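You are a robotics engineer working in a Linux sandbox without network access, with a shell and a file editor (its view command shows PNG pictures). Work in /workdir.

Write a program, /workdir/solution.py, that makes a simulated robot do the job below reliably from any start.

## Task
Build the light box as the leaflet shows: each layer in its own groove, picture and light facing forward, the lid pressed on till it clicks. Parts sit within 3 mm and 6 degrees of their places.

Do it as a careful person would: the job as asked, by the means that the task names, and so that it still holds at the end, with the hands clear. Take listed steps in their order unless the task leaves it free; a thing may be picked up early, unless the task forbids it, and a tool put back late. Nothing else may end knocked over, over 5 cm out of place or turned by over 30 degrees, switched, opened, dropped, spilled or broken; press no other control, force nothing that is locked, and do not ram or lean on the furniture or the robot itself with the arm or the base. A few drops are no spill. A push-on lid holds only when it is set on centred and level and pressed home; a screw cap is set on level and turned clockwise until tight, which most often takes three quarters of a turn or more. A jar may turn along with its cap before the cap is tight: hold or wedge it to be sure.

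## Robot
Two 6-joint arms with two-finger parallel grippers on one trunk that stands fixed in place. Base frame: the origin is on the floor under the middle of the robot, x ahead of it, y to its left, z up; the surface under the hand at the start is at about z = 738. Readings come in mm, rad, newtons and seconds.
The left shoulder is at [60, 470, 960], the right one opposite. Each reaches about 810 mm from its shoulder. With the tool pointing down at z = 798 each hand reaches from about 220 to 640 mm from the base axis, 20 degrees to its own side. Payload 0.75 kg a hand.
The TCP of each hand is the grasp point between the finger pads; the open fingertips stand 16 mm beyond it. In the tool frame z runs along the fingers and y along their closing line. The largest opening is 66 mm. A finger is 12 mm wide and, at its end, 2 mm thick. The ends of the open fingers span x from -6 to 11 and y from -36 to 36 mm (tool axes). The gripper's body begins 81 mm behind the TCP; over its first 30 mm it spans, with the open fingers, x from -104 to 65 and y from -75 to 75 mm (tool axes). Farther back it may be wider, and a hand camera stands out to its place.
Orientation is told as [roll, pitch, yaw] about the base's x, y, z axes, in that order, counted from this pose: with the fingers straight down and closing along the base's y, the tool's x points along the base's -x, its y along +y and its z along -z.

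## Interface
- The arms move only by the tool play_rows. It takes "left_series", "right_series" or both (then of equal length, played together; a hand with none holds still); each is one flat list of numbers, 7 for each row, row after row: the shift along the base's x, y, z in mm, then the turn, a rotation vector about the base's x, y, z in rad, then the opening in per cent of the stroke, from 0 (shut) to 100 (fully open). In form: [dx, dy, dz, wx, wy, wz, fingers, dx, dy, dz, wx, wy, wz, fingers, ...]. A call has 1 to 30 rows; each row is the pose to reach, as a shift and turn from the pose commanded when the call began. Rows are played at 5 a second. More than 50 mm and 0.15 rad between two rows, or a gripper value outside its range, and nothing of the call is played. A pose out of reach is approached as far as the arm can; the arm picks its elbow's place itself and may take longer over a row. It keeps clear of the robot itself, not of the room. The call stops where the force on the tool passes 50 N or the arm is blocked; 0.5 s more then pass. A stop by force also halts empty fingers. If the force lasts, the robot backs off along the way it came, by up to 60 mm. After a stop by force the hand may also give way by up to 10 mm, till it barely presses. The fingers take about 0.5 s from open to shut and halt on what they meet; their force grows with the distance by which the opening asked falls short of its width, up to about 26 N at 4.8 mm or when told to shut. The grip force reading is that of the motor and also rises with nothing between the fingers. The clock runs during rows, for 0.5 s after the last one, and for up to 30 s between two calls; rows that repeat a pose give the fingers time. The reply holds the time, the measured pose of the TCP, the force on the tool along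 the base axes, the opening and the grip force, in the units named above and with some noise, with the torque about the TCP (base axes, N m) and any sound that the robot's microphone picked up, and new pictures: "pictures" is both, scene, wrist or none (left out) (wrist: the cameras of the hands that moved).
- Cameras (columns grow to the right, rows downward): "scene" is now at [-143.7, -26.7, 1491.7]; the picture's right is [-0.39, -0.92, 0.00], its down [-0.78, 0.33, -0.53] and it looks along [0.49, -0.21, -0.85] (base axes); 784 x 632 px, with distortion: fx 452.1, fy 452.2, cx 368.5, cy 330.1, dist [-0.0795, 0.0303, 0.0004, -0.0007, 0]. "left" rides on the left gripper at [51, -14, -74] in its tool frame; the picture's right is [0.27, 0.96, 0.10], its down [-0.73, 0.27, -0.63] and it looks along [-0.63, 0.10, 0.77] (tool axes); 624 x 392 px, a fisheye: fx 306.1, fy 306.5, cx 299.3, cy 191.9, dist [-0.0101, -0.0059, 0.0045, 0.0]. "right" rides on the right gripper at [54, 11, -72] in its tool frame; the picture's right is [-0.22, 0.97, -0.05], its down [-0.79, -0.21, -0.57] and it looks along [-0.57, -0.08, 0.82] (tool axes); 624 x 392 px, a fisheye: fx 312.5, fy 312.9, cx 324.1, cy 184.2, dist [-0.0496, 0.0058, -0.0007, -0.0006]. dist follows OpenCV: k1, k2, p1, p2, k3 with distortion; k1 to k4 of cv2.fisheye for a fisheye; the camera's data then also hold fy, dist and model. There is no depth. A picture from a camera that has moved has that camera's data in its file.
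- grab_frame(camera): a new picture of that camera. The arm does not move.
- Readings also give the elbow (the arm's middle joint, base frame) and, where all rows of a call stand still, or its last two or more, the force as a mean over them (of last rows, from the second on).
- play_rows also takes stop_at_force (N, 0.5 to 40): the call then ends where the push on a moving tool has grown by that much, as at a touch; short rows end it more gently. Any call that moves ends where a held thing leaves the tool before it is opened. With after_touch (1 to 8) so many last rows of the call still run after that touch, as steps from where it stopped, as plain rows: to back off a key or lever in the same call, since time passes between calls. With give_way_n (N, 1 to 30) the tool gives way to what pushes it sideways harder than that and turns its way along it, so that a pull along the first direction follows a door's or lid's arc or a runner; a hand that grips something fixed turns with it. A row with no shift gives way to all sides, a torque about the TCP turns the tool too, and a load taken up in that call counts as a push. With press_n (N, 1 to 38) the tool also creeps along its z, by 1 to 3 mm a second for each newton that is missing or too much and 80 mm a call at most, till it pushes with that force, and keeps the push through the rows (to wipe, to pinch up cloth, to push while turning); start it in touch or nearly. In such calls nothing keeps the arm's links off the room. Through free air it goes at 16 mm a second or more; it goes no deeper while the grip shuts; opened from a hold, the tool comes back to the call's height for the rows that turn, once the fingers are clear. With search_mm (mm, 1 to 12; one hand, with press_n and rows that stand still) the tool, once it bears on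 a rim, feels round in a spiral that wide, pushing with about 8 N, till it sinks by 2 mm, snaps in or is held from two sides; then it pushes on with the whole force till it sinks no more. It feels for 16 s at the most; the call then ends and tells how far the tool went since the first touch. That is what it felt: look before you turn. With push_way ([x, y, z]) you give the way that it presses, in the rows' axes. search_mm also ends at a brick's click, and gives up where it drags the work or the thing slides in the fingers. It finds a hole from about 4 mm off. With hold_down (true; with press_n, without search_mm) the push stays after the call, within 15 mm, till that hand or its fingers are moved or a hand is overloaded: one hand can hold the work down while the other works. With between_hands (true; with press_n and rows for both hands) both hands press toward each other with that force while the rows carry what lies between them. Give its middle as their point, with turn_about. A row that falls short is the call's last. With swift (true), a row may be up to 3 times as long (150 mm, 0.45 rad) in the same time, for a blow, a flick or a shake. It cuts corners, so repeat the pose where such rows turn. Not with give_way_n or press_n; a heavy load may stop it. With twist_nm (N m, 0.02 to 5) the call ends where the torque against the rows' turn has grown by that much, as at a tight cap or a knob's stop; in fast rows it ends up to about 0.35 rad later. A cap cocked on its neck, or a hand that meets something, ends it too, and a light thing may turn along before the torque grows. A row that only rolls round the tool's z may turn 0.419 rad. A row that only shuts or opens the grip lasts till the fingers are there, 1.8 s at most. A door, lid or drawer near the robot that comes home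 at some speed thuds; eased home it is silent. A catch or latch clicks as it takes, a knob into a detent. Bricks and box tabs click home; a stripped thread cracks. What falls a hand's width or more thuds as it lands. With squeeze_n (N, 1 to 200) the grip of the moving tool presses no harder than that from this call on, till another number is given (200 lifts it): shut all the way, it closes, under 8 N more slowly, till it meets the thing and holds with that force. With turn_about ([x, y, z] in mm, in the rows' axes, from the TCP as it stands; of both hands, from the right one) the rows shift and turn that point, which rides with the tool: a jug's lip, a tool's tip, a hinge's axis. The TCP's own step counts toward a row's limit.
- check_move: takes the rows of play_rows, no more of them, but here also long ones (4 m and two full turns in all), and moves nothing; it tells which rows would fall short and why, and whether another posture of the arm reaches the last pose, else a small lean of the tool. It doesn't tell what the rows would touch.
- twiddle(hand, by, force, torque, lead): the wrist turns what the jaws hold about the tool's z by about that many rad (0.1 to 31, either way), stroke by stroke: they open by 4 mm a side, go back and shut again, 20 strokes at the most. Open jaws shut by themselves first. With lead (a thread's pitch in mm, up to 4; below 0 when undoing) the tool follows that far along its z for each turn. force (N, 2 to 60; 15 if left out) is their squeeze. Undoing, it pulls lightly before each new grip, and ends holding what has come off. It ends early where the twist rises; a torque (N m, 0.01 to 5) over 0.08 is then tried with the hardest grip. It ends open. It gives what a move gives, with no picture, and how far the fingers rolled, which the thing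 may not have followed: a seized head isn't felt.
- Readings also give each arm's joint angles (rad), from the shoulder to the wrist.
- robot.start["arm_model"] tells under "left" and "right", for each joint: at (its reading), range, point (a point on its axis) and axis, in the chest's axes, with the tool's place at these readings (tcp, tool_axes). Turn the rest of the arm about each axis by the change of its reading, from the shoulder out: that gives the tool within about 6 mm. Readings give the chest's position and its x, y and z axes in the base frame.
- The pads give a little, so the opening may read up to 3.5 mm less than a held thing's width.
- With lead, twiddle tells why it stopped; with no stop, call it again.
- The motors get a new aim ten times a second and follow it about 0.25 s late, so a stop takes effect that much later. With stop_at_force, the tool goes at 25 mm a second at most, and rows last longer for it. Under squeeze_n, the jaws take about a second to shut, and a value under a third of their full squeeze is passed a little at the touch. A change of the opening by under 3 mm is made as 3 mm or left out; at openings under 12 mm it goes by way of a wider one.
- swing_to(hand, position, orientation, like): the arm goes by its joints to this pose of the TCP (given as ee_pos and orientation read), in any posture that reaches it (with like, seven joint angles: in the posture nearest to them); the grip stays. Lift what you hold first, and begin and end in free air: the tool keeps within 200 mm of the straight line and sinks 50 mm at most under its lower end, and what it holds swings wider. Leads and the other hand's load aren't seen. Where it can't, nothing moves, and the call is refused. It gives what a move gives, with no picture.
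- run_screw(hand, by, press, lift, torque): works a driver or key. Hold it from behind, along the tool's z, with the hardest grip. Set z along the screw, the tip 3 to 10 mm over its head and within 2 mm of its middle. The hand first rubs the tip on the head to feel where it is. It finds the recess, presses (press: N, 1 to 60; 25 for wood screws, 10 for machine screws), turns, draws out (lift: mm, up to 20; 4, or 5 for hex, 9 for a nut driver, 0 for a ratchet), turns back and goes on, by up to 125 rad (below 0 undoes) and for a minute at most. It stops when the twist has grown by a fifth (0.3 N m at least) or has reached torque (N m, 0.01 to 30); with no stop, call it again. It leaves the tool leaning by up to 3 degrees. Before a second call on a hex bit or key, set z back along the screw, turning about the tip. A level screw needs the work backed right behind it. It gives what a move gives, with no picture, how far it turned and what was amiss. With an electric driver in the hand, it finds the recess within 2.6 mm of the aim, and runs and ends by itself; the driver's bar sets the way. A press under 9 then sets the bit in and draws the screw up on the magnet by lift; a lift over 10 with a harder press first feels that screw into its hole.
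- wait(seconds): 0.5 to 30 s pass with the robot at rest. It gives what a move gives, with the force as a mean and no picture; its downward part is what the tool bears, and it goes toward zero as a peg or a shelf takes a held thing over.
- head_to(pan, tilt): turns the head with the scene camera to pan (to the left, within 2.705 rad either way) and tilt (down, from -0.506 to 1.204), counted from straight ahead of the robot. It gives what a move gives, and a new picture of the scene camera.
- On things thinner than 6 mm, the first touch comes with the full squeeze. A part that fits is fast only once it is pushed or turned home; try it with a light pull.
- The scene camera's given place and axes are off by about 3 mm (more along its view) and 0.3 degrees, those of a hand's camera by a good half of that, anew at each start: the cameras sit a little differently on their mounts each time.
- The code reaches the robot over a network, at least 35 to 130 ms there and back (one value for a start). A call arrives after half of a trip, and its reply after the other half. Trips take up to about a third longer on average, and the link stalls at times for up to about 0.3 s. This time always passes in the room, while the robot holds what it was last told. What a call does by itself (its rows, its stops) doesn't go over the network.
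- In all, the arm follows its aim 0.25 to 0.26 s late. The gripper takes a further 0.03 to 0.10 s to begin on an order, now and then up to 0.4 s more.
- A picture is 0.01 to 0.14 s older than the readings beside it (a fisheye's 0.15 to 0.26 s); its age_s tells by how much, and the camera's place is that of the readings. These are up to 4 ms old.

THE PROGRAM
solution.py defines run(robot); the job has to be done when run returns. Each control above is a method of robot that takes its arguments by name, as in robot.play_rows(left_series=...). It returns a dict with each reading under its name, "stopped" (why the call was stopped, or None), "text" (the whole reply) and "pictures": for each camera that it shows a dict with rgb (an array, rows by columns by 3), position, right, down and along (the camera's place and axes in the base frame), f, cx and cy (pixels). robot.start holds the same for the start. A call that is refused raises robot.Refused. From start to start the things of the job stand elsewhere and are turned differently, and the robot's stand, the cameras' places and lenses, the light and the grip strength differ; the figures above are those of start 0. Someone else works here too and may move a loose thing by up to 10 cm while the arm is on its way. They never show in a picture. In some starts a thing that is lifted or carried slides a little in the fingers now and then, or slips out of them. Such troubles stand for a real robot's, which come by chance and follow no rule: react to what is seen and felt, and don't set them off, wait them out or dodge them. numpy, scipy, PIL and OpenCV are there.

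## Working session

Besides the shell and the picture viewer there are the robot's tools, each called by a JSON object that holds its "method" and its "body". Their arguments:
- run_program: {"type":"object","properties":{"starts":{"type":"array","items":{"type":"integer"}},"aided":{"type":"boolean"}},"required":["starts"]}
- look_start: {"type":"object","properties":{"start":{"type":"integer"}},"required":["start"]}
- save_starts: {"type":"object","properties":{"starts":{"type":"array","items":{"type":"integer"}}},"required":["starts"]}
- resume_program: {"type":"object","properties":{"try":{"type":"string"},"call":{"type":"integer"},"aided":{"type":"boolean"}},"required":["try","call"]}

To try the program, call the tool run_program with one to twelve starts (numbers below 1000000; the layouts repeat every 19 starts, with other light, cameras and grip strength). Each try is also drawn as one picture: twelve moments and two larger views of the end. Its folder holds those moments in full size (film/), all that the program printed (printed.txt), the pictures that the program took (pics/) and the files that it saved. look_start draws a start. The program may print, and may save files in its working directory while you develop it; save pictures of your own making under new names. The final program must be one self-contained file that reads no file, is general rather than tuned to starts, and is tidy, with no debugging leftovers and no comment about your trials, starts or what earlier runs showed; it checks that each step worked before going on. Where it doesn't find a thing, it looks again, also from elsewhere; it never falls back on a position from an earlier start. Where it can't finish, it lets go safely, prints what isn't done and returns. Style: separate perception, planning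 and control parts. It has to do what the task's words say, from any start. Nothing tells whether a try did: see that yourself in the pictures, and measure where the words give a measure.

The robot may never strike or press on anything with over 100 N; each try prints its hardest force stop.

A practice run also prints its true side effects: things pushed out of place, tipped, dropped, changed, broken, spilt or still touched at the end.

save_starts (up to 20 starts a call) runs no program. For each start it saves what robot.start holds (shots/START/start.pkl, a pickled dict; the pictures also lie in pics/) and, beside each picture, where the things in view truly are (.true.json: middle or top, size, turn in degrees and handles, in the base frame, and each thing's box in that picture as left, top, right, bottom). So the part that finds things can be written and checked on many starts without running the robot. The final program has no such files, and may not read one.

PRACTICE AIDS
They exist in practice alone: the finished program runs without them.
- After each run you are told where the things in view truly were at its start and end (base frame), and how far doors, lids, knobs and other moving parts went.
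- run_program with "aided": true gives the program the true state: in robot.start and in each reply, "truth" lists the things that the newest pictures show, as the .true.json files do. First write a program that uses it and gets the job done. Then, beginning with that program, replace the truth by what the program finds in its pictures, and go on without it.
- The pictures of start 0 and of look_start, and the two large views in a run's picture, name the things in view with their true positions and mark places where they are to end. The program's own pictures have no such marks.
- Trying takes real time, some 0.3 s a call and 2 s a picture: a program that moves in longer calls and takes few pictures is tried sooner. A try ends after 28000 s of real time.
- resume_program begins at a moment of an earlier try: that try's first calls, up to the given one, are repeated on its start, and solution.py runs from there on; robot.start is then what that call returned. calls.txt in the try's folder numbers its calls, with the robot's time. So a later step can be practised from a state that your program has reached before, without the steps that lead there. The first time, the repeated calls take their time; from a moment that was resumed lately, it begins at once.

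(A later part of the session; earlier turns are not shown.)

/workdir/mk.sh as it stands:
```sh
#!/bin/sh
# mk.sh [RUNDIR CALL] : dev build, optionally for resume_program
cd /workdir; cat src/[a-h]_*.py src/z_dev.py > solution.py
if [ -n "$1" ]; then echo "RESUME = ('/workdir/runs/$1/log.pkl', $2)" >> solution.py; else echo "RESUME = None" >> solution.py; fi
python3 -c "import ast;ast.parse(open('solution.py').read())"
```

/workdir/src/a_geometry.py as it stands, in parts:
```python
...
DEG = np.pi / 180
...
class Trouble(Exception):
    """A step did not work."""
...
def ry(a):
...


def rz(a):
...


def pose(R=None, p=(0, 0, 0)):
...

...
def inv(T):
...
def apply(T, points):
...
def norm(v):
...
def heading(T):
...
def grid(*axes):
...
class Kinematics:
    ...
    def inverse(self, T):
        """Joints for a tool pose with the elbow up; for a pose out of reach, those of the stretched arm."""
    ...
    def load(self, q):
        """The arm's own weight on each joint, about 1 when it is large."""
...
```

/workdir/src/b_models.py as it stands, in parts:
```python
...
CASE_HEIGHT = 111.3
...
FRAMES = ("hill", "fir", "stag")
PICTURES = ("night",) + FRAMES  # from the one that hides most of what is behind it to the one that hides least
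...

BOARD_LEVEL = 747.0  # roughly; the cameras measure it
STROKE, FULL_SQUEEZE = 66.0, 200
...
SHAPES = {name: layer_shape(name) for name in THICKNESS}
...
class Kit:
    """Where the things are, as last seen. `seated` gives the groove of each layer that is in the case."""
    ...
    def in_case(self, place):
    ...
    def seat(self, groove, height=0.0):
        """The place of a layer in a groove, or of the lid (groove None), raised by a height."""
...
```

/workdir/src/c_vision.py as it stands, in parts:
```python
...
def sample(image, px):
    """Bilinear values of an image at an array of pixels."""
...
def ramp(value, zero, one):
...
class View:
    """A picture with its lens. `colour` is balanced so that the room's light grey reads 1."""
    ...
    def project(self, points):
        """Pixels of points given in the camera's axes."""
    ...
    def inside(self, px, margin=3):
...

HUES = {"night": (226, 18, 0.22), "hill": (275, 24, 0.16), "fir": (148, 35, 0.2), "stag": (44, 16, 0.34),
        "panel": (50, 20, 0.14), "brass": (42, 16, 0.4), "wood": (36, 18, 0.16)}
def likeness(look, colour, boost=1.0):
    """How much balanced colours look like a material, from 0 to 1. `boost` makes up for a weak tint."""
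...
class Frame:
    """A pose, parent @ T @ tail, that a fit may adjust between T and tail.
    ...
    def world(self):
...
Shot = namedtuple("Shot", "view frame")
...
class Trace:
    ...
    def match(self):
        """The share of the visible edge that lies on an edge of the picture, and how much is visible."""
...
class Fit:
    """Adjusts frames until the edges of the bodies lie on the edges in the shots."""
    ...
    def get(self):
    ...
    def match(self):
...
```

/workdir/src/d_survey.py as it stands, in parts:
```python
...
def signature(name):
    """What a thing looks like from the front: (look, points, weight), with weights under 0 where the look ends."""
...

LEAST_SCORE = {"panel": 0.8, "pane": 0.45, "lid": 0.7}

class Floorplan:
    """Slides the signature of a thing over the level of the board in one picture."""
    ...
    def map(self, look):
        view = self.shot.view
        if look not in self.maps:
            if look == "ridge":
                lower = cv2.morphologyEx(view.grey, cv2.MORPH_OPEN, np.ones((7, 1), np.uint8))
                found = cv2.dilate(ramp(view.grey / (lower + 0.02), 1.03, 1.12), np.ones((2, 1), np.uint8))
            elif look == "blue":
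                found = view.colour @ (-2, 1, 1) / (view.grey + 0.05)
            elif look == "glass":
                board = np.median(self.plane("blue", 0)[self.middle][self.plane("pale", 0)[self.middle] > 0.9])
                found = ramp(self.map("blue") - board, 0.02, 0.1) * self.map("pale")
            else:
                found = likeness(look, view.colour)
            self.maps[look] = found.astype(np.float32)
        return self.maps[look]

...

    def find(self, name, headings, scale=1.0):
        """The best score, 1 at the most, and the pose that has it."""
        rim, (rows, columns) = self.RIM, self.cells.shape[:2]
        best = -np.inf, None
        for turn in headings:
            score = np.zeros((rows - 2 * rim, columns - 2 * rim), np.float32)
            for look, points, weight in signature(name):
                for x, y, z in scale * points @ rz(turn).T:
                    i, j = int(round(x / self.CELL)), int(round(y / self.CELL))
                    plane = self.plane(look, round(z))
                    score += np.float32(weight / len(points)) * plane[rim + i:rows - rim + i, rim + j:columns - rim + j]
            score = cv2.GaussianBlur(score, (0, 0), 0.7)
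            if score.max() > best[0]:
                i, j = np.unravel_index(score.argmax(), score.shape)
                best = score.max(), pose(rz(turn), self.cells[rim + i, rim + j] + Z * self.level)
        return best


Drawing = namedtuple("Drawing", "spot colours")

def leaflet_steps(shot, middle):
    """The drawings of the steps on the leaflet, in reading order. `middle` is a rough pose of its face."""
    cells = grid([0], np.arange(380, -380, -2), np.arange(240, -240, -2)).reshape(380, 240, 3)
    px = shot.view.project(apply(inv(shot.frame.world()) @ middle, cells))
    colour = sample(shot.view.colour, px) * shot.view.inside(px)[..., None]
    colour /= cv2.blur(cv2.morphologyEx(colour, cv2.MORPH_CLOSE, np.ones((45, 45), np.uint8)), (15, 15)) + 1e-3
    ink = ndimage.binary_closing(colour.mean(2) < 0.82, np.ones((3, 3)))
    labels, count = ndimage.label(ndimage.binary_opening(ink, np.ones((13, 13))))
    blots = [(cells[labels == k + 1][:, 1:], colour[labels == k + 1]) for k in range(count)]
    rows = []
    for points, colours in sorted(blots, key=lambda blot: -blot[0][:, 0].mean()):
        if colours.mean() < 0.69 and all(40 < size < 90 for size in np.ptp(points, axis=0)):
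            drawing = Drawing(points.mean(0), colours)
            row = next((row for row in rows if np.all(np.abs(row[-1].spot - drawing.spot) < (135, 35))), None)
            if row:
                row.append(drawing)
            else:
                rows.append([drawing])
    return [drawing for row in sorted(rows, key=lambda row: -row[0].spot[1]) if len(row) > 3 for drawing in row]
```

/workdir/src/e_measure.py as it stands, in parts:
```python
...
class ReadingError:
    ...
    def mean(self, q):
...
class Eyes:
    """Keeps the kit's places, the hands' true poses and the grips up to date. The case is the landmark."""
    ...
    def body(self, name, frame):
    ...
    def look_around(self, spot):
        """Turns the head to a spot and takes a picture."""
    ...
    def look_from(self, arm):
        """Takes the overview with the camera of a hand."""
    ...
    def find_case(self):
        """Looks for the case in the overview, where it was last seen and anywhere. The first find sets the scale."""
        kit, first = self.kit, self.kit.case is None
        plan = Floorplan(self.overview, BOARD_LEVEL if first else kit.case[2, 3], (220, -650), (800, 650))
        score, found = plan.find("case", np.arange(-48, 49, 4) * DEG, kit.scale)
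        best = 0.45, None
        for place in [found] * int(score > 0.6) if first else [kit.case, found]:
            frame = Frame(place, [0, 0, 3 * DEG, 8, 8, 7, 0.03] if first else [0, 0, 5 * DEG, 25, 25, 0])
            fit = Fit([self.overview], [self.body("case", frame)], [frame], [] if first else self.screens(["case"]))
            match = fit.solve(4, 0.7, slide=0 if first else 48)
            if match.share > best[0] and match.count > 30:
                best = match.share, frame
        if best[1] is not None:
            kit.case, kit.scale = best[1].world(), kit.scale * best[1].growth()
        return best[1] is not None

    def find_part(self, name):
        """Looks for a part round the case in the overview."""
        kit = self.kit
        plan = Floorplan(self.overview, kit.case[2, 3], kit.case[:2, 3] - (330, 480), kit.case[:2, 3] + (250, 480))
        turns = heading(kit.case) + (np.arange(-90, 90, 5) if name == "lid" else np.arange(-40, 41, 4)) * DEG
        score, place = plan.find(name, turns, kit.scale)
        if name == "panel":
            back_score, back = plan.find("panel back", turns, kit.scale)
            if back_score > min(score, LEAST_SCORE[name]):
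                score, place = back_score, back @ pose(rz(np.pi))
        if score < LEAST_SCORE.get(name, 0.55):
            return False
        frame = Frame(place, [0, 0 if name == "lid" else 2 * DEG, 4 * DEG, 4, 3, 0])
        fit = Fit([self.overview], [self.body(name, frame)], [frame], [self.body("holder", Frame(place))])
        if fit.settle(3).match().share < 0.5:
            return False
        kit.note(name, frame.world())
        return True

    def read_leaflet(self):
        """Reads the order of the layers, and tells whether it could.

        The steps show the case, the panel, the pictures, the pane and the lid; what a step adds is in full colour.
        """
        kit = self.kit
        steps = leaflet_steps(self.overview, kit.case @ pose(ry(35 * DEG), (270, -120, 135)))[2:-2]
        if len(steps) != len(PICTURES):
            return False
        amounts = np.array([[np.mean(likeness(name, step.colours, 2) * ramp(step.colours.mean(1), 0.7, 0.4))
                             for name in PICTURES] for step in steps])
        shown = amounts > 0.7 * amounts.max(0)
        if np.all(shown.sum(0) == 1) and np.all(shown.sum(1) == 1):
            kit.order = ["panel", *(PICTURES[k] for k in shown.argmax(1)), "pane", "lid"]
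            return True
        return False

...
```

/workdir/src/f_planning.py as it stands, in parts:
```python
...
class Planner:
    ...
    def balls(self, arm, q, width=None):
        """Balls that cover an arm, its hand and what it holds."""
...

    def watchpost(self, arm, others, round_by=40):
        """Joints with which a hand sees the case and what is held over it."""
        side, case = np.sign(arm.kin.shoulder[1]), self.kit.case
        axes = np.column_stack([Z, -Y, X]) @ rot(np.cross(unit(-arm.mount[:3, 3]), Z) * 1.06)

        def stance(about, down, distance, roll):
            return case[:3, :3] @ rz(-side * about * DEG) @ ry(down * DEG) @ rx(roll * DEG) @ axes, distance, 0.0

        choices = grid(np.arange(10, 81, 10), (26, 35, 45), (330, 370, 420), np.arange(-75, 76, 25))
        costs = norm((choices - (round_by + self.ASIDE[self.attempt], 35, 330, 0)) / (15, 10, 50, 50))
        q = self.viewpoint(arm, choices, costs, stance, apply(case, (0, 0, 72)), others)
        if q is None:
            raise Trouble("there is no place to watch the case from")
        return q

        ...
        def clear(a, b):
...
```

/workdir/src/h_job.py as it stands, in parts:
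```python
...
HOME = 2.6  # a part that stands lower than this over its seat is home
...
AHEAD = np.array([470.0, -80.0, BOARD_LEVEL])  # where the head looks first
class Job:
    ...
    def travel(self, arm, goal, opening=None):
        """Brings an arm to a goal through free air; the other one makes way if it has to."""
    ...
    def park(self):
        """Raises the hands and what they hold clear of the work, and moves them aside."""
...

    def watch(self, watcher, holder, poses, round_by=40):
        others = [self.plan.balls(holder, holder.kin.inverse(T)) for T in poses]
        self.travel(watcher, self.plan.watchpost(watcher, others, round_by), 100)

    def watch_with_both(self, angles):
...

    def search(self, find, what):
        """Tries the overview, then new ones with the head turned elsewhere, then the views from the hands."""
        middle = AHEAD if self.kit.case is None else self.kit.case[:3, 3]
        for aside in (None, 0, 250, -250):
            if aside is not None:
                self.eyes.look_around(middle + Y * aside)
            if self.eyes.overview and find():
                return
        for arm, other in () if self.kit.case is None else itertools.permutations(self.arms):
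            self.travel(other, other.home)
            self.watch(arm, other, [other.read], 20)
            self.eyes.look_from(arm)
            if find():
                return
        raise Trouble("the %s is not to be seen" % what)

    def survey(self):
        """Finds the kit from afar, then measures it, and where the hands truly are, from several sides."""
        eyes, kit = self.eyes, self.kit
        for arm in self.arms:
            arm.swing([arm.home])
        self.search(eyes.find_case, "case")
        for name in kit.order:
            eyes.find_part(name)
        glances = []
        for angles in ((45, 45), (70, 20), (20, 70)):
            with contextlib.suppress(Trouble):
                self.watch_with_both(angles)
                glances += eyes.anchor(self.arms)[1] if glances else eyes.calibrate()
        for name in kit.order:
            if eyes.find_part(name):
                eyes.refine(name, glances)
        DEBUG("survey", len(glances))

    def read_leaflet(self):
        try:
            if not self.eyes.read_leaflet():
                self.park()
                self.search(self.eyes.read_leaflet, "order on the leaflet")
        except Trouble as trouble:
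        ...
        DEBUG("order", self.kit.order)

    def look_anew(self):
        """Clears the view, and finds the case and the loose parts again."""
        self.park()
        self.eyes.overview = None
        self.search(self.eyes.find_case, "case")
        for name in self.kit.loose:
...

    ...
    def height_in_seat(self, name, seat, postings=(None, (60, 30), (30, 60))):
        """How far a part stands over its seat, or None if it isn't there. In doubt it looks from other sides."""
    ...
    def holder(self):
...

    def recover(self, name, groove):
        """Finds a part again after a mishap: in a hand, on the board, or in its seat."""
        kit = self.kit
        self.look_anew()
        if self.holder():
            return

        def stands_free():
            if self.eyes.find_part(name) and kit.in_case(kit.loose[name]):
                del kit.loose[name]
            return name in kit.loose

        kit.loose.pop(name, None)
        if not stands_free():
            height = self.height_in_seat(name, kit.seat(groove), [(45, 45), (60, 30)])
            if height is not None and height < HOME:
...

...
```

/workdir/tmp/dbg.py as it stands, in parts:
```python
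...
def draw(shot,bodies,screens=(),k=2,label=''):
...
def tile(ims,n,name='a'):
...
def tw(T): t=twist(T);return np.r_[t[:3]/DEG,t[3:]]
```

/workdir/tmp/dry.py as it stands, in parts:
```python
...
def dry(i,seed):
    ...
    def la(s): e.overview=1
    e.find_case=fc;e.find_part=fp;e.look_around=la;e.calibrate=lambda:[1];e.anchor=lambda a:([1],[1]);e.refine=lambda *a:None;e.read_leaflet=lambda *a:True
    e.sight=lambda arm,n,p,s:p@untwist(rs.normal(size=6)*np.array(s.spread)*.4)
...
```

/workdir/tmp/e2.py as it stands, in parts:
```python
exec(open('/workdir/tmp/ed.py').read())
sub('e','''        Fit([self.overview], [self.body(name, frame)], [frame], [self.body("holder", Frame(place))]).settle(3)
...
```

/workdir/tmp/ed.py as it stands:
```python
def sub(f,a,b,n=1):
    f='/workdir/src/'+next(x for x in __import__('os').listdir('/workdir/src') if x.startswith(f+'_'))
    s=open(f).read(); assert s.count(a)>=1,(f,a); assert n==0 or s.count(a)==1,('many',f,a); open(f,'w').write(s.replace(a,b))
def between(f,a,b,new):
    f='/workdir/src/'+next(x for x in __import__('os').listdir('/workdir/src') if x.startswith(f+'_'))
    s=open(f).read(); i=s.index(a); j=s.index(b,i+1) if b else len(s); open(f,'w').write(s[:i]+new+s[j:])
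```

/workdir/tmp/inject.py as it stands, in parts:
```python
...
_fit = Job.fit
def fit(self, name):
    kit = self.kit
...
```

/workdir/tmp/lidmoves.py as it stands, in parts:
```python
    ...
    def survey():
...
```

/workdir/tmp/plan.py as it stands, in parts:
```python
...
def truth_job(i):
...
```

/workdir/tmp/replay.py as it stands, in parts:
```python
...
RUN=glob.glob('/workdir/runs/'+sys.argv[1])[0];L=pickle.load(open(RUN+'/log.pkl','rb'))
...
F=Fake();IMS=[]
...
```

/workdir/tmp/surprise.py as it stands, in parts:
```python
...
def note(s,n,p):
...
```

```bash
cd /workdir && grep "plan night" runs/022_start38017/notes.txt; grep -n head_to runs/022_start38018/calls.txt; cat > tmp/fp.py <<'EOF'
import sys
RUNN,NAME=sys.argv[1:3]
sys.argv=['x',RUNN,'100000','100000']
__name__='x'
exec(open('/workdir/tmp/replay.py').read().split("_t=open(RUN")[0])
_find=Floorplan.find;_settle=Fit.settle;ims=[]
def find(s,n,*a):
    r=_find(s,n,*a)
    if n==NAME: print(F.i,'score',r[0],r[1][:3,3],heading(r[1])/DEG)
    return r
def settle(s,*a):
    _settle(s,*a)
    if sys._getframe(1).f_code.co_name=='find_part' and s.bodies[0].shape is SHAPES[NAME]:
        print(s.match())
    return s
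Floorplan.find=find;Fit.settle=settle
job=Job(F);job.survey();print(list(job.kit.loose))
sh=job.eyes.overview;c=sh.view.project(apply(inv(sh.frame.world()),job.kit.case[:3,3])).astype(int)*4
im=draw(sh,[job.eyes.body(n,Frame(T)) for n,T in job.kit.loose.items()],k=4)[c[1]-400:c[1]+300,c[0]-800:c[0]+800]
m=cv2.resize((likeness(NAME,sh.view.colour)*255).astype(np.uint8),None,fx=4,fy=4)[c[1]-400:c[1]+300,c[0]-800:c[0]+800]
tile([im,np.dstack([m]*3)],1)
EOF
OMP_NUM_THREADS=1 python3 tmp/fp.py 022_start38018 hill
```

```text
#71 plan night R(y0 z96 l-30^)
#102 plan night R(y-0 z96 l-30^)
#118 plan night R(y-0 z100 l-27^)
#136 plan night R(y1 z107 l-22^)
#152 plan night R(y2 z108 l-22^)
#167 plan night R(y3 z111 l-20^)
5:5 12.3 s head_to
168:168 296.5 s head_to
191:191 340.1 s head_to
194:194 342.6 s head_to
197:197 345.4 s head_to
7 score 0.42006266 [ 567.  -202.7  745.1] 19.457525478208968
26 score 0.44395417 [ 569.4 -204.1  746.7] 19.63640874506436
['panel', 'night', 'fir', 'stag', 'pane', 'lid']
```

View /workdir/tmp/a.png

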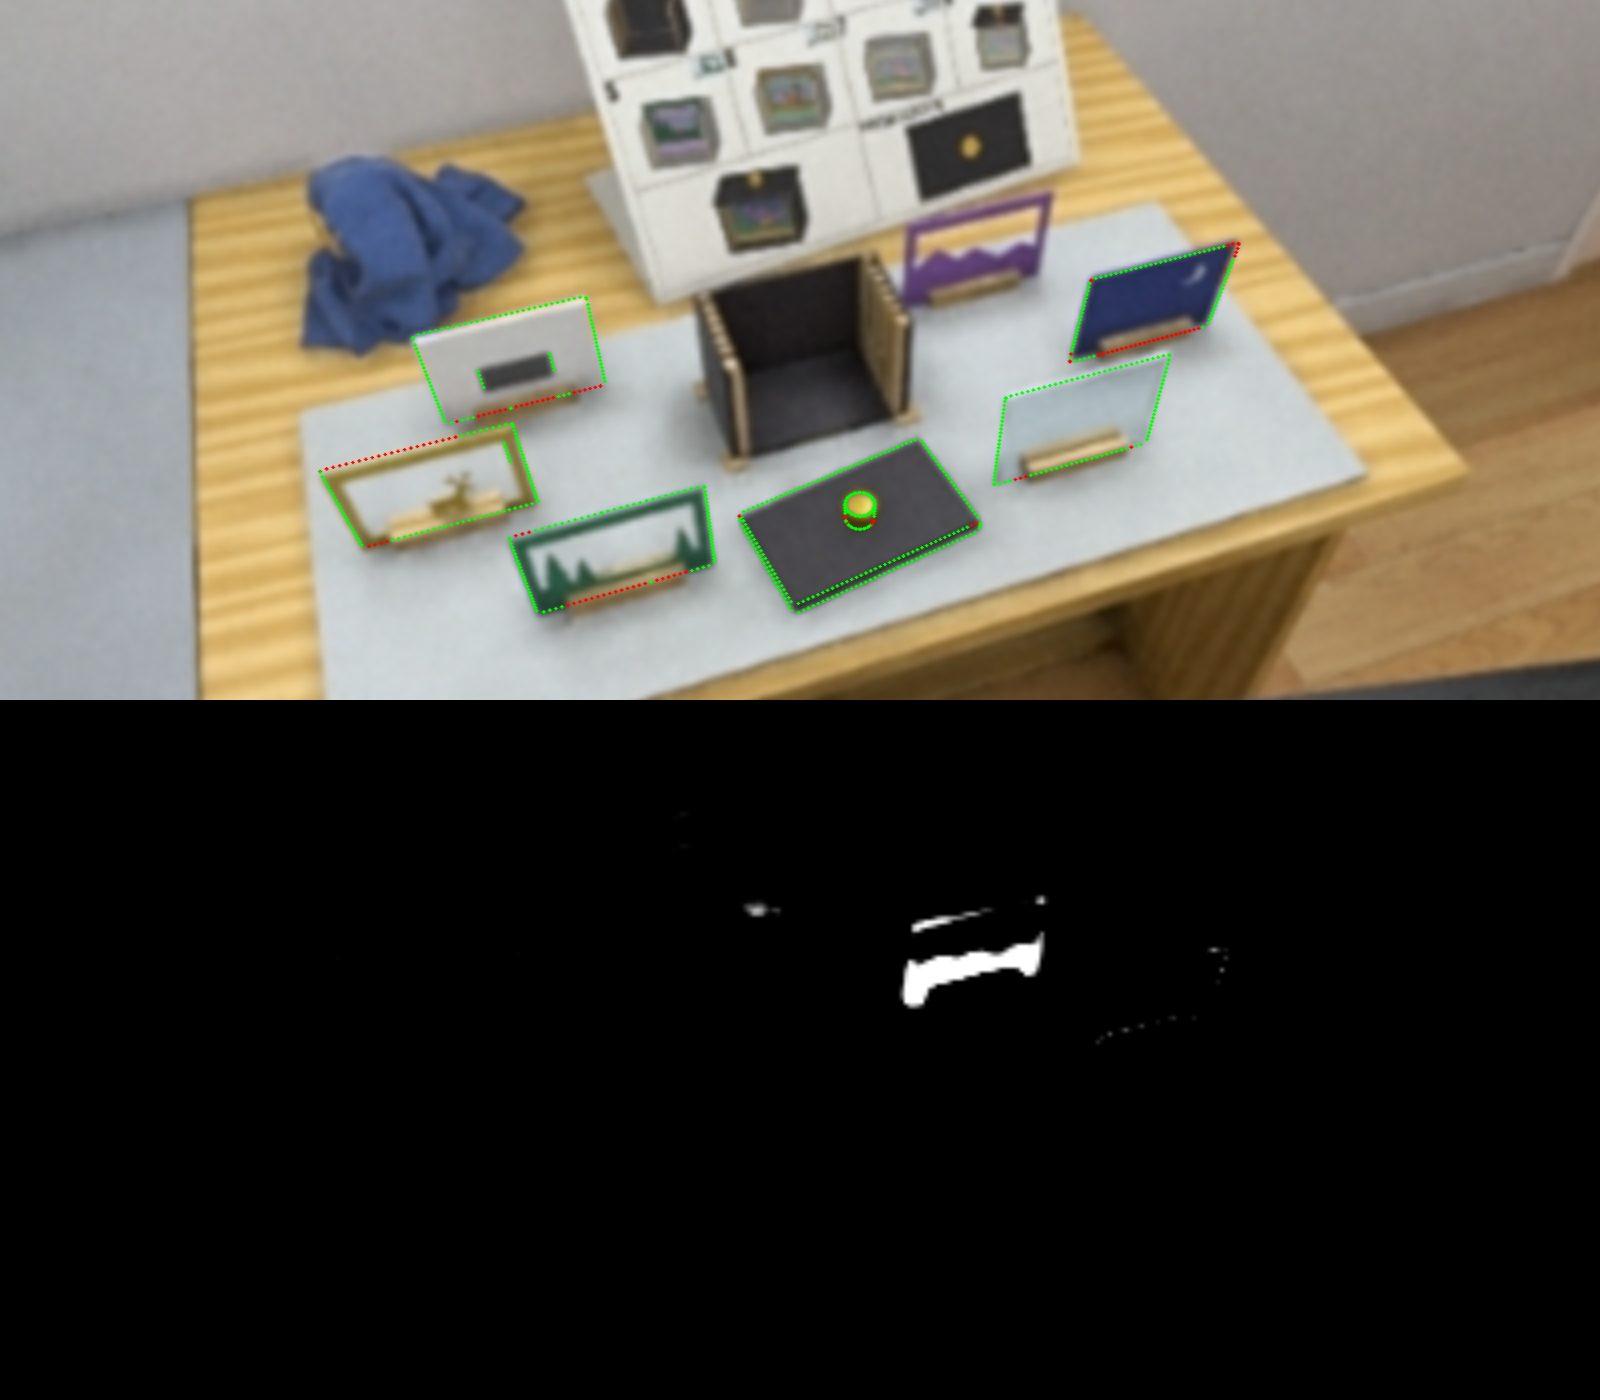

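```bash
cd /workdir; cat > tmp/ovprep.py <<'EOF'
exec(open('/workdir/tmp/plan.py').read().split("if __name__")[0])
out=[]
for rn in sorted(glob.glob('/workdir/runs/0*')):
    if int(rn.split('/')[-1][:3]) not in (13,14,15,16,17,18,21,22): continue
    try: L=pickle.load(open(rn+'/log.pkl','rb'))
    except Exception: continue
    n=int(rn.split('start')[1])
    if any(o[0]==n for o in out): continue
    pic=next((l[2]['pictures']['scene'] for l in L[:12] if l[0]=='grab_frame' and l[1].get('camera')=='scene'),None)
    if pic is None: continue
    k=truth_job(n%19).kit;out.append((n,pic,k.case,k.loose,k.scale))
pickle.dump(out,open('/workdir/tmp/ov.pkl','wb'));print(len(out))
EOF
python3 tmp/ovprep.py; cat > tmp/ov.py <<'EOF'
"""ov.py LEVEL [starts]: overview finder on logged overviews, degraded by LEVEL"""
exec(open('/workdir/tmp/dbg.py').read())
import multiprocessing as mp,collections
cv2.setNumThreads(1)
LV=float(sys.argv[1]);D=pickle.load(open('/workdir/tmp/ov.pkl','rb'))
if len(sys.argv)>2: D=[d for d in D if str(d[0]) in sys.argv[2:]]
def degrade(rgb,n):
    if not LV: return rgb
    rs=np.random.default_rng(n+int(LV*1000));y=cv2.cvtColor(rgb.astype(np.float32)/255,cv2.COLOR_RGB2YCrCb)
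    y[...,0]=cv2.GaussianBlur(y[...,0],(0,0),.01+LV*rs.uniform(.2,.7))+rs.normal(size=y.shape[:2])*LV*rs.uniform(0,.012)
    y[...,1:]=.5+(cv2.GaussianBlur(y[...,1:],(0,0),.01+LV*rs.uniform(.4,1.2))-.5)*(1+LV*rs.uniform(-.2,.15))
    im=cv2.cvtColor(y,cv2.COLOR_YCrCb2RGB)*(1+LV*rs.uniform(-.2,.12))*(1+LV*rs.uniform(-.05,.05,3))
    return (np.clip(im,0,1)*255).round().astype(np.uint8)
S={};_find=Floorplan.find
def find(s,n,*a):
    r=_find(s,n,*a);S[n]=(r[0][0] if isinstance(r,list) else r[0]) if len(r) else 0;return r
Floorplan.find=find
def one(d):
    n,pic,case,loose,scale=d;S.clear();kit=Kit();e=Eyes(None,[],kit);v=View({**pic,'rgb':degrade(pic['rgb'],n)});bad=[]
    e.overview=Shot(v,Frame(v.told,[0.3*DEG]*3+[2.5,2.5,4]))
    if not e.find_case() or norm(kit.case[:2,3]-case[:2,3])>20: return n,['case'],dict(S)
    for m in list(kit.order):
        if not e.find_part(m): bad.append(m+'-');continue
        t=tw(inv(inv(case)@loose[m])@inv(kit.case)@kit.loose[m]);a=norm(t[:3])
        if norm(t[3:5])>(17 if m=='pane' else 12) or (min(a,180-a) if m=='lid' else a)>8: bad.append(f'{m}!{norm(t[3:5]):.0f}/{a:.0f}')
    if not e.read_leaflet(): bad.append('leaf-')
    elif kit.order!=Kit().order: bad.append('leaf!')
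    return n,bad,dict(S)
if __name__=='__main__':
    t0=time.time();R=mp.Pool(2).map(one,D);print(len(R),round(time.time()-t0),'s',[(n,*b) for n,b,s in R if b])
    print({k:np.percentile([s[k] for n,b,s in R if k in s],[0,5,50]).round(2).tolist() for k in R[0][2]})
EOF
export OMP_NUM_THREADS=1; python3 tmp/ov.py 0; python3 tmp/ov.py 1
```

```text
71
71 42 s [(38011, 'leaf-'), (38018, 'hill-')]
{'case': [0.87, 0.9, 0.96], 'panel': [0.45, 0.49, 0.62], 'panel back': [0.9, 0.9, 0.94], 'night': [0.96, 0.97, 0.99], 'hill': [0.42, 0.88, 0.95], 'fir': [0.78, 0.85, 0.92], 'stag': [0.68, 0.72, 0.86], 'pane': [0.64, 0.66, 0.75], 'lid': [0.83, 0.88, 0.96]}
71 41 s [(28, 'stag-'), (29, 'stag-'), (60, 'leaf-'), (1905, 'leaf-'), (21220, 'stag-'), (44021, 'leaf-'), (68450, 'leaf-'), (38011, 'leaf-'), (38018, 'hill-', 'stag-')]
{'case': [0.85, 0.87, 0.95], 'panel': [0.46, 0.49, 0.61], 'panel back': [0.85, 0.89, 0.93], 'night': [0.93, 0.97, 0.99], 'hill': [0.4, 0.79, 0.93], 'fir': [0.57, 0.75, 0.91], 'stag': [0.28, 0.5, 0.82], 'pane': [0.51, 0.62, 0.7], 'lid': [0.71, 0.82, 0.94]}
```

```bash
cd /workdir && cat > tmp/e3.py <<'EOF'
exec(open('/workdir/tmp/ed.py').read())
between('d','    def find(self, name','Drawing = ','''    def scores(self, name, turn, scale):
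        """How well a thing with this heading suits each cell, 1 at the most."""
        rim, (rows, columns) = self.RIM, self.cells.shape[:2]
        score = np.zeros((rows - 2 * rim, columns - 2 * rim), np.float32)
        for look, points, weight in signature(name):
            for x, y, z in scale * points @ rz(turn).T:
                i, j = int(round(x / self.CELL)), int(round(y / self.CELL))
                plane = self.plane(look, round(z))
                score += np.float32(weight / len(points)) * plane[rim + i:rows - rim + i, rim + j:columns - rim + j]
        return cv2.GaussianBlur(score, (0, 0), 0.7)

    def find(self, name, headings, scale=1.0):
        """The likeliest poses of a thing with their scores, the best first."""
        scores = np.array([self.scores(name, turn, scale) for turn in headings])
        best, turns = scores.max(0), headings[scores.argmax(0)]
        peaks = np.argwhere((best == ndimage.maximum_filter(best, 7)) & (best > LEAST_SCORE.get(name, 0.25)))
        return [(best[i, j], pose(rz(turns[i, j]), self.cells[self.RIM + i, self.RIM + j] + Z * self.level))
                for i, j in sorted(peaks, key=lambda peak: -best[tuple(peak)])[:6]]


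''')
sub('d','LEAST_SCORE = {"panel": 0.8, "pane": 0.45, "lid": 0.7}','LEAST_SCORE = {"case": 0.6, "panel": 0.8, "panel back": 0.7, "night": 0.55, "pane": 0.35, "lid": 0.5}')
sub('d','found = likeness(look, view.colour)','found = likeness(look, view.colour, 1.3 if look in FRAMES else 1.0)')
sub('c','"hill": (275, 24, 0.16)','"hill": (288, 33, 0.16)')
sub('e','''        score, found = plan.find("case", np.arange(-48, 49, 4) * DEG, kit.scale)
        best = 0.45, None
        for place in [found] * int(score > 0.6) if first else [kit.case, found]:
''','''        found = [place for _, place in plan.find("case", np.arange(-48, 49, 4) * DEG, kit.scale)[:1]]
        best = 0.45, None
        for place in found if first else [kit.case] + found:
''')
between('e','    def find_part(self','    def read_leaflet','''    def find_part(self, name):
        """Looks for a part round the case in the overview: first by its colours, then by its edges."""
        kit = self.kit
        plan = Floorplan(self.overview, kit.case[2, 3], kit.case[:2, 3] - (330, 480), kit.case[:2, 3] + (250, 480))
        turns = heading(kit.case) + (np.arange(-90, 90, 5) if name == "lid" else np.arange(-40, 41, 4)) * DEG
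        found = plan.find(name, turns, kit.scale)
        if name == "panel":
            found += [(score, back @ pose(rz(np.pi))) for score, back in plan.find("panel back", turns, kit.scale)]
        best = 1.1, None
        for score, place in found:
            frame = Frame(place, [0, 0 if name == "lid" else 2 * DEG, 4 * DEG, 4, 3, 0])
            fit = Fit([self.overview], [self.body(name, frame)], [frame], [self.body("holder", Frame(place))])
            share = fit.settle(3).match().share
            if share > 0.5 and score + share > best[0]:
                best = score + share, frame.world()
        if best[1] is not None:
            kit.note(name, best[1])
        return best[1] is not None

''')
EOF
python3 tmp/e3.py; export OMP_NUM_THREADS=1; python3 tmp/ov.py 0; python3 tmp/ov.py 1; python3 tmp/ov.py 1.5
```

```text
71 56 s [(38011, 'leaf-')]
{'case': [0.87, 0.9, 0.96], 'panel': [0.0, 0.0, 0.0], 'panel back': [0.9, 0.9, 0.94], 'night': [0.96, 0.97, 0.99], 'hill': [0.71, 0.93, 0.97], 'fir': [0.88, 0.9, 0.95], 'stag': [0.81, 0.84, 0.9], 'pane': [0.64, 0.66, 0.75], 'lid': [0.83, 0.88, 0.96]}
71 55 s [(60, 'leaf-'), (1905, 'leaf-'), (38011, 'leaf-')]
{'case': [0.85, 0.87, 0.95], 'panel': [0.0, 0.0, 0.0], 'panel back': [0.85, 0.89, 0.93], 'night': [0.93, 0.97, 0.99], 'hill': [0.62, 0.9, 0.96], 'fir': [0.82, 0.89, 0.95], 'stag': [0.59, 0.78, 0.9], 'pane': [0.51, 0.62, 0.7], 'lid': [0.71, 0.82, 0.94]}
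71 54 s [(33, 'leaf-'), (35, 'leaf-'), (41, 'leaf-'), (190, 'leaf-'), (207, 'leaf-'), (10452, 'leaf-'), (21180, 'leaf-'), (79999, 'leaf-'), (38005, 'leaf-'), (38018, 'hill-')]
{'case': [0.79, 0.84, 0.93], 'panel': [0.0, 0.0, 0.0], 'panel back': [0.82, 0.87, 0.93], 'night': [0.9, 0.97, 0.99], 'hill': [0.4, 0.85, 0.96], 'fir': [0.85, 0.86, 0.94], 'stag': [0.7, 0.73, 0.88], 'pane': [0.45, 0.53, 0.67], 'lid': [0.73, 0.77, 0.92]}
```

```bash
cd /workdir && cat > tmp/ovfalse.py <<'EOF'
"""best false candidate (away from the true place) in first and late overviews"""
import sys;sys.argv=['x','0'];_n=__name__;__name__='x'
exec(open('/workdir/tmp/ov.py').read());__name__=_n
late=[]
for d in D:
    for rn in glob.glob(f'/workdir/runs/02[12]_start{d[0]}')+glob.glob(f'/workdir/runs/016_start{d[0]}'):
        P=[l[2]['pictures']['scene'] for l in pickle.load(open(rn+'/log.pkl','rb'))[20:] if l[0]=='grab_frame' and l[1]['camera']=='scene']
        late+=[(d[0],p,*d[2:],1) for p in P[:3]]
def two(d):
    n,pic,case,loose,scale=d[:5];kit=Kit();e=Eyes(None,[],kit);v=View(pic);out=[]
    e.overview=Shot(v,Frame(v.told));kit.case=case.copy();kit.scale=scale
    k2=Kit();e2=Eyes(None,[],k2);e2.overview=e.overview
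    if e2.find_case(): kit.case=k2.case
    plan=Floorplan(e.overview,kit.case[2,3],kit.case[:2,3]-(330,480),kit.case[:2,3]+(250,480))
    for m in kit.order+['panel back']:
        b=m.split()[0];turns=heading(kit.case)+(np.arange(-90,90,5) if m=='lid' else np.arange(-40,41,4))*DEG
        for sc,place in plan.find(m,turns,scale):
            if m!='panel' and norm(place[:2,3]-loose[b][:2,3])<(115 if b=='lid' else 60): continue
            if m=='panel back': place=place@pose(rz(np.pi))
            fr=Frame(place,[0,0 if m=='lid' else 2*DEG,4*DEG,4,3,0]);sh=Fit([e.overview],[e.body(b,fr)],[fr],[e.body('holder',Frame(place))]).settle(3).match().share
            out.append((m,round(float(sc+sh),2),round(float(sc),2),round(float(sh),2),n,len(d)-5,*(inv(kit.case)@place)[:2,3].round().tolist()))
    return out
R=sum(mp.Pool(2).map(two,D+late),[]);print(len(late))
for m in Kit().order+['panel back']: print(m,[r[1:] for r in sorted([r for r in R if r[0]==m and r[3]>.45],key=lambda r:-r[1])[:4]])
EOF
OMP_NUM_THREADS=1 python3 tmp/ovfalse.py; cat tmp/leaf4.py
```

```text
40
panel [(1.3, 0.81, 0.49, 12363, 0, 276.0, 143.0)]
night [(1.44, 0.83, 0.61, 38018, 1, 26.0, -5.0), (1.42, 0.83, 0.59, 38018, 1, 31.0, -13.0), (1.4, 0.83, 0.58, 38018, 1, 27.0, -2.0)]
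hill [(1.1, 0.46, 0.64, 38002, 1, 18.0, -4.0), (1.07, 0.44, 0.63, 38000, 1, 18.0, 2.0), (1.03, 0.45, 0.58, 38002, 1, 18.0, -4.0), (1.03, 0.45, 0.58, 38002, 1, 18.0, -4.0)]
fir [(1.14, 0.6, 0.55, 38036, 1, -2.0, -16.0), (1.14, 0.6, 0.54, 38036, 1, -2.0, -16.0), (1.13, 0.6, 0.53, 38036, 1, -2.0, -16.0), (1.09, 0.49, 0.59, 21160, 1, 10.0, -14.0)]
stag [(1.59, 0.84, 0.75, 190, 1, -9.0, -2.0), (1.46, 0.72, 0.74, 38006, 1, -9.0, 1.0), (1.44, 0.69, 0.75, 38006, 1, -7.0, 2.0), (1.44, 0.69, 0.75, 38006, 1, -7.0, 1.0)]
pane [(1.34, 0.42, 0.92, 38006, 1, -23.0, 4.0), (1.31, 0.42, 0.88, 38019, 1, -20.0, -5.0), (1.3, 0.43, 0.87, 190, 1, -20.0, 4.0), (1.3, 0.41, 0.89, 38005, 1, -21.0, 4.0)]
lid [(1.21, 0.63, 0.59, 190, 1, -5.0, -4.0), (1.19, 0.51, 0.68, 38002, 1, 3.0, -1.0), (1.16, 0.53, 0.63, 38019, 1, 1.0, -3.0), (1.16, 0.53, 0.63, 38019, 1, 1.0, -3.0)]
panel back [(1.47, 0.82, 0.65, 21200, 0, 346.0, -362.0), (1.38, 0.77, 0.61, 41, 0, 227.0, -164.0), (1.36, 0.77, 0.59, 1905, 0, -115.0, 48.0), (1.36, 0.77, 0.59, 79999, 0, -121.0, 53.0)]
exec(open('/workdir/tmp/dbg.py').read())
import collections
R=collections.Counter()
for n,p,C in pickle.load(open('tmp/leafpics.pkl','rb')):
    k=Kit();k.case=C;e=Eyes(None,[],k);v=View(p);e.overview=Shot(v,Frame(v.told));R['_' in n,e.read_leaflet(),' '.join(k.order)]+=1
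print(R)
```

```bash
cd /workdir && cat > tmp/e4.py <<'EOF'
exec(open('/workdir/tmp/ed.py').read())
sub('d','"panel back": 0.7,','"panel back": 0.78,')
sub('e','if share > 0.5 and score + share > best[0]:','if share > 0.6 and score + share > best[0] and not kit.in_case(frame.world()):')
sub('e','"""Looks for a part round the case in the overview: first','"""Looks in the overview for a part that stands free: first')
between('h','    def recover(self','    def fit(self, name)','''    def recover(self, name, groove):
        """Finds a part again after a mishap: in a hand, on the board, or in its seat."""
        kit = self.kit
        self.look_anew()
        if self.holder() or self.eyes.find_part(name):
            return
        last_seen = kit.loose.pop(name, kit.holders.get(name, kit.case))
        height = self.height_in_seat(name, kit.seat(groove), [(45, 45), (60, 30)])
        if height is not None and height < HOME:
            kit.seated[name] = groove
        else:
            self.park()
            self.search(lambda: self.eyes.find_part(name), name, last_seen[:3, 3])

''')
between('h','    def search(self','    def survey(self','''    def search(self, find, what, near):
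        """Tries the overview, then new ones with the head turned round a spot, then the views from the hands."""
        for aside in (None, 0, 250, -250):
            if aside is not None:
                self.eyes.look_around(near + Y * aside)
            if self.eyes.overview and find():
                return
        for round_by, arm in () if self.kit.case is None else itertools.product((20, 70), self.arms):
            other = self.plan.other(arm)
            with contextlib.suppress(Trouble):
                self.travel(other, other.home)
                self.watch(arm, other, [other.read], round_by, near)
                self.eyes.look_from(arm)
            if find():
                return
        raise Trouble("the %s is not to be seen" % what)

''')
sub('h','''    def watch(self, watcher, holder, poses, round_by=40):
        others = [self.plan.balls(holder, holder.kin.inverse(T)) for T in poses]
        self.travel(watcher, self.plan.watchpost(watcher, others, round_by), 100)
''','''    def watch(self, watcher, holder, poses, round_by=40, spot=None):
        """Posts a hand where it sees the case, or another spot, and is clear of the holder in these poses."""
        others = [self.plan.balls(holder, holder.kin.inverse(T)) for T in poses]
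        spot = apply(self.kit.case, 0.65 * CASE_HEIGHT * Z) if spot is None else spot
        self.travel(watcher, self.plan.watchpost(watcher, spot, others, round_by), None if watcher.held else 100)
''')
sub('f','''    def watchpost(self, arm, others, round_by=40):
        """Joints with which a hand sees the case and what is held over it."""''','''    def watchpost(self, arm, spot, others, round_by):
        """Joints with which a hand looks down on a spot, from so many degrees round to its own side."""''')
sub('f','stance, apply(case, (0, 0, 72)), others)','stance, spot, others)')
sub('f','there is no place to watch the case from','there is no place to watch from')
sub('h','''        self.search(eyes.find_case, "case")
        for name in kit.order:
            eyes.find_part(name)
''','''        self.search(eyes.find_case, "case", AHEAD)
        for name in kit.order:
            eyes.find_part(name)
''')
sub('h','self.search(self.eyes.read_leaflet, "order on the leaflet")','self.search(self.eyes.read_leaflet, "order on the leaflet", (self.kit.case @ LEAFLET)[:3, 3])')
sub('h','self.search(self.eyes.find_case, "case")','self.search(self.eyes.find_case, "case", self.kit.case[:3, 3])')
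sub('e','kit.case @ pose(ry(35 * DEG), (270, -120, 135))','kit.case @ LEAFLET')
sub('b','BOARD_LEVEL = 747.0','LEAFLET = pose(ry(35 * DEG), (270, -120, 135))  # the sloping plane behind the case in which it is looked for\nBOARD_LEVEL = 747.0')
EOF
python3 tmp/e4.py; export OMP_NUM_THREADS=1; python3 tmp/ov.py 1.2; cat > tmp/leaf5.py <<'EOF'
import sys;A=sys.argv[1:];sys.argv=['x','0'];__name__='x'
exec(open('/workdir/tmp/ov.py').read())
ims=[]
for a in A:
    n,LV=a.split(':');LV=float(LV);d=next(d for d in D if d[0]==int(n));kit=Kit();e=Eyes(None,[],kit);v=View({**d[1],'rgb':degrade(d[1]['rgb'],d[0])})
    e.overview=sh=Shot(v,Frame(v.told));e.find_case();st=leaflet_steps(sh,kit.case@LEAFLET)
    print(a,len(st),[s.spot.round().tolist() for s in st])
    if len(st)==8: print(np.array([[np.mean(likeness(m,s.colours,2)*ramp(s.colours.mean(1),.7,.4)) for m in PICTURES] for s in st[2:-2]]).round(3).tolist())
    cells=grid([0],np.arange(380,-380,-2),np.arange(240,-240,-2)).reshape(380,240,3);px=v.project(apply(inv(v.told)@kit.case@LEAFLET,cells))
    c=sample(v.colour,px);c2=c/(cv2.blur(cv2.morphologyEx(c,cv2.MORPH_CLOSE,np.ones((45,45),np.uint8)),(15,15))+1e-3)
    ink=ndimage.binary_closing(c2.mean(2)<.82,np.ones((3,3)));op=ndimage.binary_opening(ink,np.ones((13,13)))
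    ims.append(np.vstack([np.clip(c[...,::-1]*170,0,255).astype(np.uint8).transpose(1,0,2),np.dstack([(ink*90+op*160).astype(np.uint8).T]*3)]))
tile(ims,4)
EOF
python3 tmp/leaf5.py 38011:0 60:1 1905:1 33:1.5 35:1.5 190:1.5 207:1.5 21180:1.5
```

```text
71 53 s [(60, 'leaf-')]
{'case': [0.8, 0.84, 0.94], 'panel': [0.0, 0.0, 0.0], 'panel back': [0.86, 0.88, 0.93], 'night': [0.93, 0.97, 0.99], 'hill': [0.41, 0.87, 0.96], 'fir': [0.82, 0.87, 0.94], 'stag': [0.69, 0.78, 0.89], 'pane': [0.51, 0.57, 0.69], 'lid': [0.74, 0.78, 0.93]}
38011:0 4 [[94.0, 47.0], [-7.0, 45.0], [-106.0, 45.0], [-206.0, 44.0]]
60:1 4 [[223.0, 47.0], [127.0, 43.0], [31.0, 41.0], [-65.0, 38.0]]
1905:1 4 [[115.0, 52.0], [23.0, 43.0], [-72.0, 36.0], [-170.0, 27.0]]
33:1.5 4 [[128.0, 51.0], [28.0, 45.0], [-73.0, 40.0], [-176.0, 33.0]]
35:1.5 4 [[97.0, 48.0], [-3.0, 44.0], [-103.0, 43.0], [-205.0, 41.0]]
190:1.5 8 [[83.0, 55.0], [-22.0, 59.0], [-129.0, 69.0], [-226.0, 71.0], [80.0, -37.0], [-23.0, -31.0], [-125.0, -25.0], [-227.0, -19.0]]
[[0.17499999701976776, 0.14300000667572021, 0.0, 0.024000000208616257], [0.0, 0.15299999713897705, 0.0, 0.014000000432133675], [0.0, 0.0, 0.02800000086426735, 0.027000000700354576], [0.0, 0.0, 0.0, 0.21199999749660492]]
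207:1.5 9 [[144.0, 51.0], [43.0, 50.0], [-57.0, 50.0], [-158.0, 49.0], [145.0, -35.0], [44.0, -36.0], [-56.0, -37.0], [-156.0, -37.0], [-245.0, -42.0]]
21180:1.5 4 [[126.0, 56.0], [26.0, 50.0], [-77.0, 44.0], [-181.0, 38.0]]
```

View /workdir/tmp/a.png

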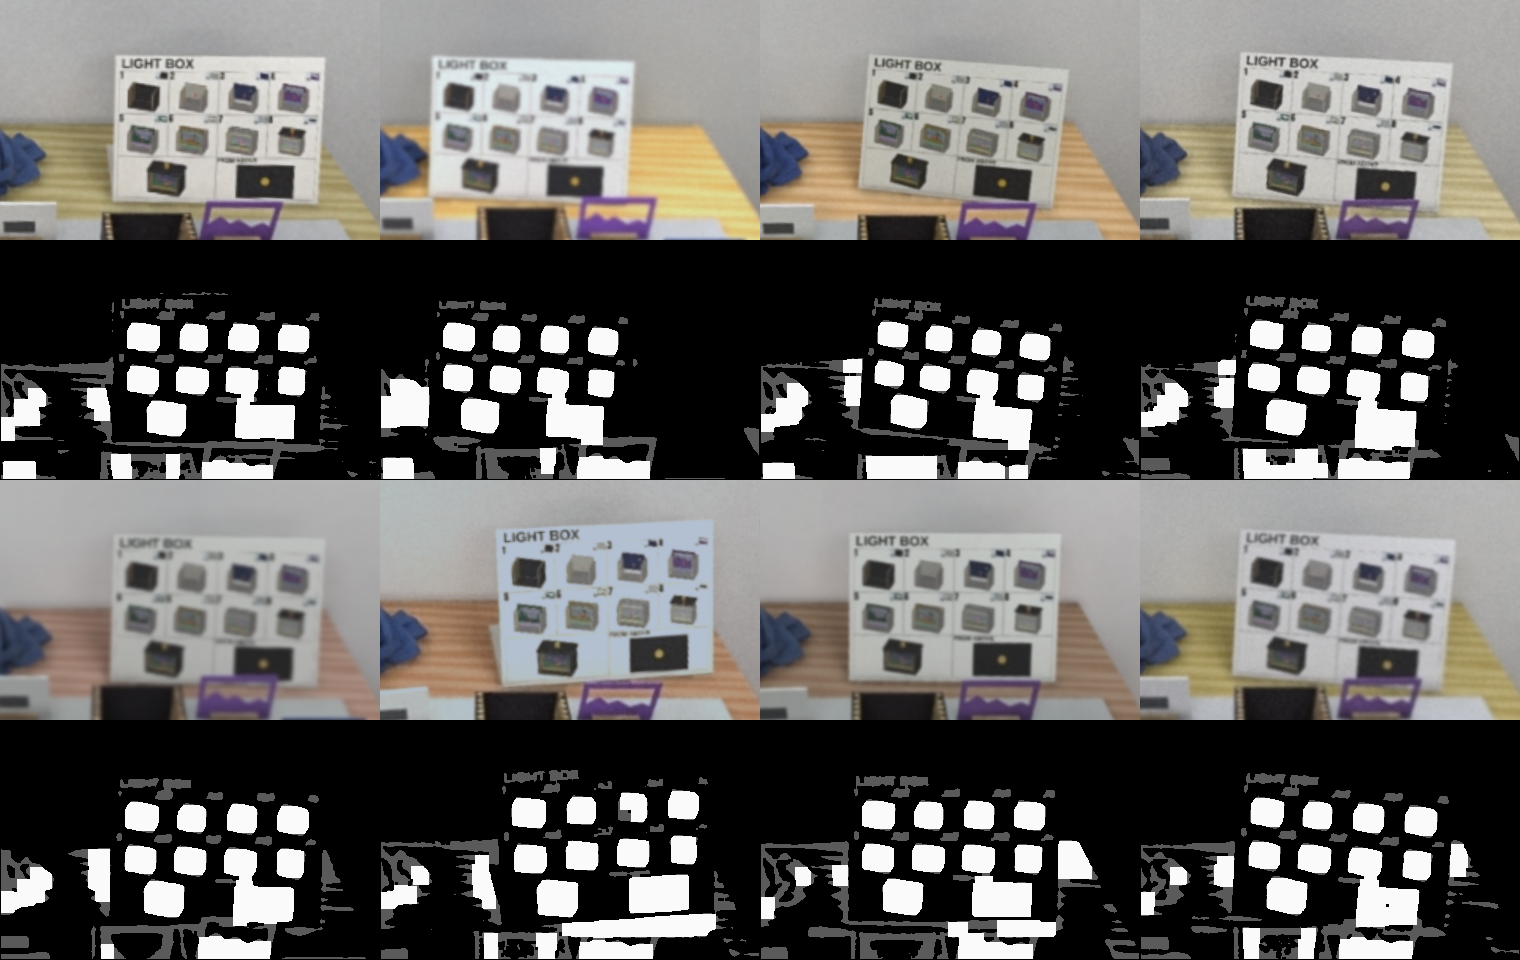

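```bash
cd /workdir && sed -i 's/np.ones((13, 13))/np.ones((17, 13))/' src/d_survey.py; export OMP_NUM_THREADS=1; for l in 0 1 1.5; do python3 tmp/ov.py $l | head -1; done; python3 tmp/leaf4.py; sed -i 's/e.look_around=la;/e.look_around=la;e.look_from=la;/' tmp/dry.py; timeout 250 python3 tmp/dry.py 5
```

```text
71 49 s [(207, 'leaf-')]
71 50 s [(207, 'leaf-')]
71 50 s [(190, 'leaf-'), (192, 'leaf-'), (207, 'leaf-'), (38018, 'hill-')]
Counter({(False, False, 'panel night hill fir stag pane lid'): 35, (True, True, 'panel night hill fir stag pane lid'): 24, (False, True, 'panel night hill fir stag pane lid'): 3})
5 [399, 383, 401, 402, 394, 400, 432, 434, 410, 426, 391, 375, 357, 410, 419, 431, 426, 419, 438]
```

```bash
cd /workdir && cat > tmp/e5.py <<'EOF'
exec(open('/workdir/tmp/ed.py').read())
between('d','def leaflet_steps',None,'''def drawings(shot, plane):
    """The small drawings, with paper all round them, that a shot shows near a plane."""
    cells = grid([0], np.arange(380, -380, -2), np.arange(240, -240, -2)).reshape(380, 240, 3)
    px = shot.view.project(apply(inv(shot.frame.world()) @ plane, cells))
    seen = sample(shot.view.colour, px) * shot.view.inside(px)[..., None]
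    colour = seen / (cv2.blur(cv2.morphologyEx(seen, cv2.MORPH_CLOSE, np.ones((45, 45), np.uint8)), (15, 15)) + 1e-3)
    ink = ndimage.binary_closing(colour.mean(2) < 0.82, np.ones((3, 3)))
    labels, count = ndimage.label(ndimage.binary_opening(ink, np.ones((17, 13))))
    for label in range(1, count + 1):
        blot = labels == label
        if colour[blot].mean() < 0.69 and all(40 < size < 90 for size in np.ptp(cells[blot][:, 1:], axis=0)):
            border = ndimage.binary_dilation(blot, iterations=6) & ~ndimage.binary_dilation(blot, iterations=3)
            dull, bright = np.percentile(seen[border].min(1), (30, 90))
            if dull > 0.8 * bright:
                yield Drawing(cells[blot][:, 1:].mean(0), colour[blot])


def leaflet_steps(shot, plane):
    """The drawings of the steps on the leaflet, in reading order."""
    rows = []
    for drawing in sorted(drawings(shot, plane), key=lambda drawing: -drawing.spot[0]):
        row = next((row for row in rows if np.all(np.abs(row[-1].spot - drawing.spot) < (135, 35))), None)
        if row:
            row.append(drawing)
        else:
            rows.append([drawing])
    return [drawing for row in sorted(rows, key=lambda row: -row[0].spot[1]) if len(row) > 3 for drawing in row]
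''')
EOF
python3 tmp/e5.py; export OMP_NUM_THREADS=1; for l in 0 1 1.5; do python3 tmp/ov.py $l | head -1; done; python3 tmp/leaf4.py; ./mk.sh
```

```text
71 47 s []
71 59 s []
71 59 s [(190, 'leaf-'), (192, 'leaf-'), (38018, 'hill-')]
Counter({(False, False, 'panel night hill fir stag pane lid'): 35, (True, True, 'panel night hill fir stag pane lid'): 24, (False, True, 'panel night hill fir stag pane lid'): 3})
```

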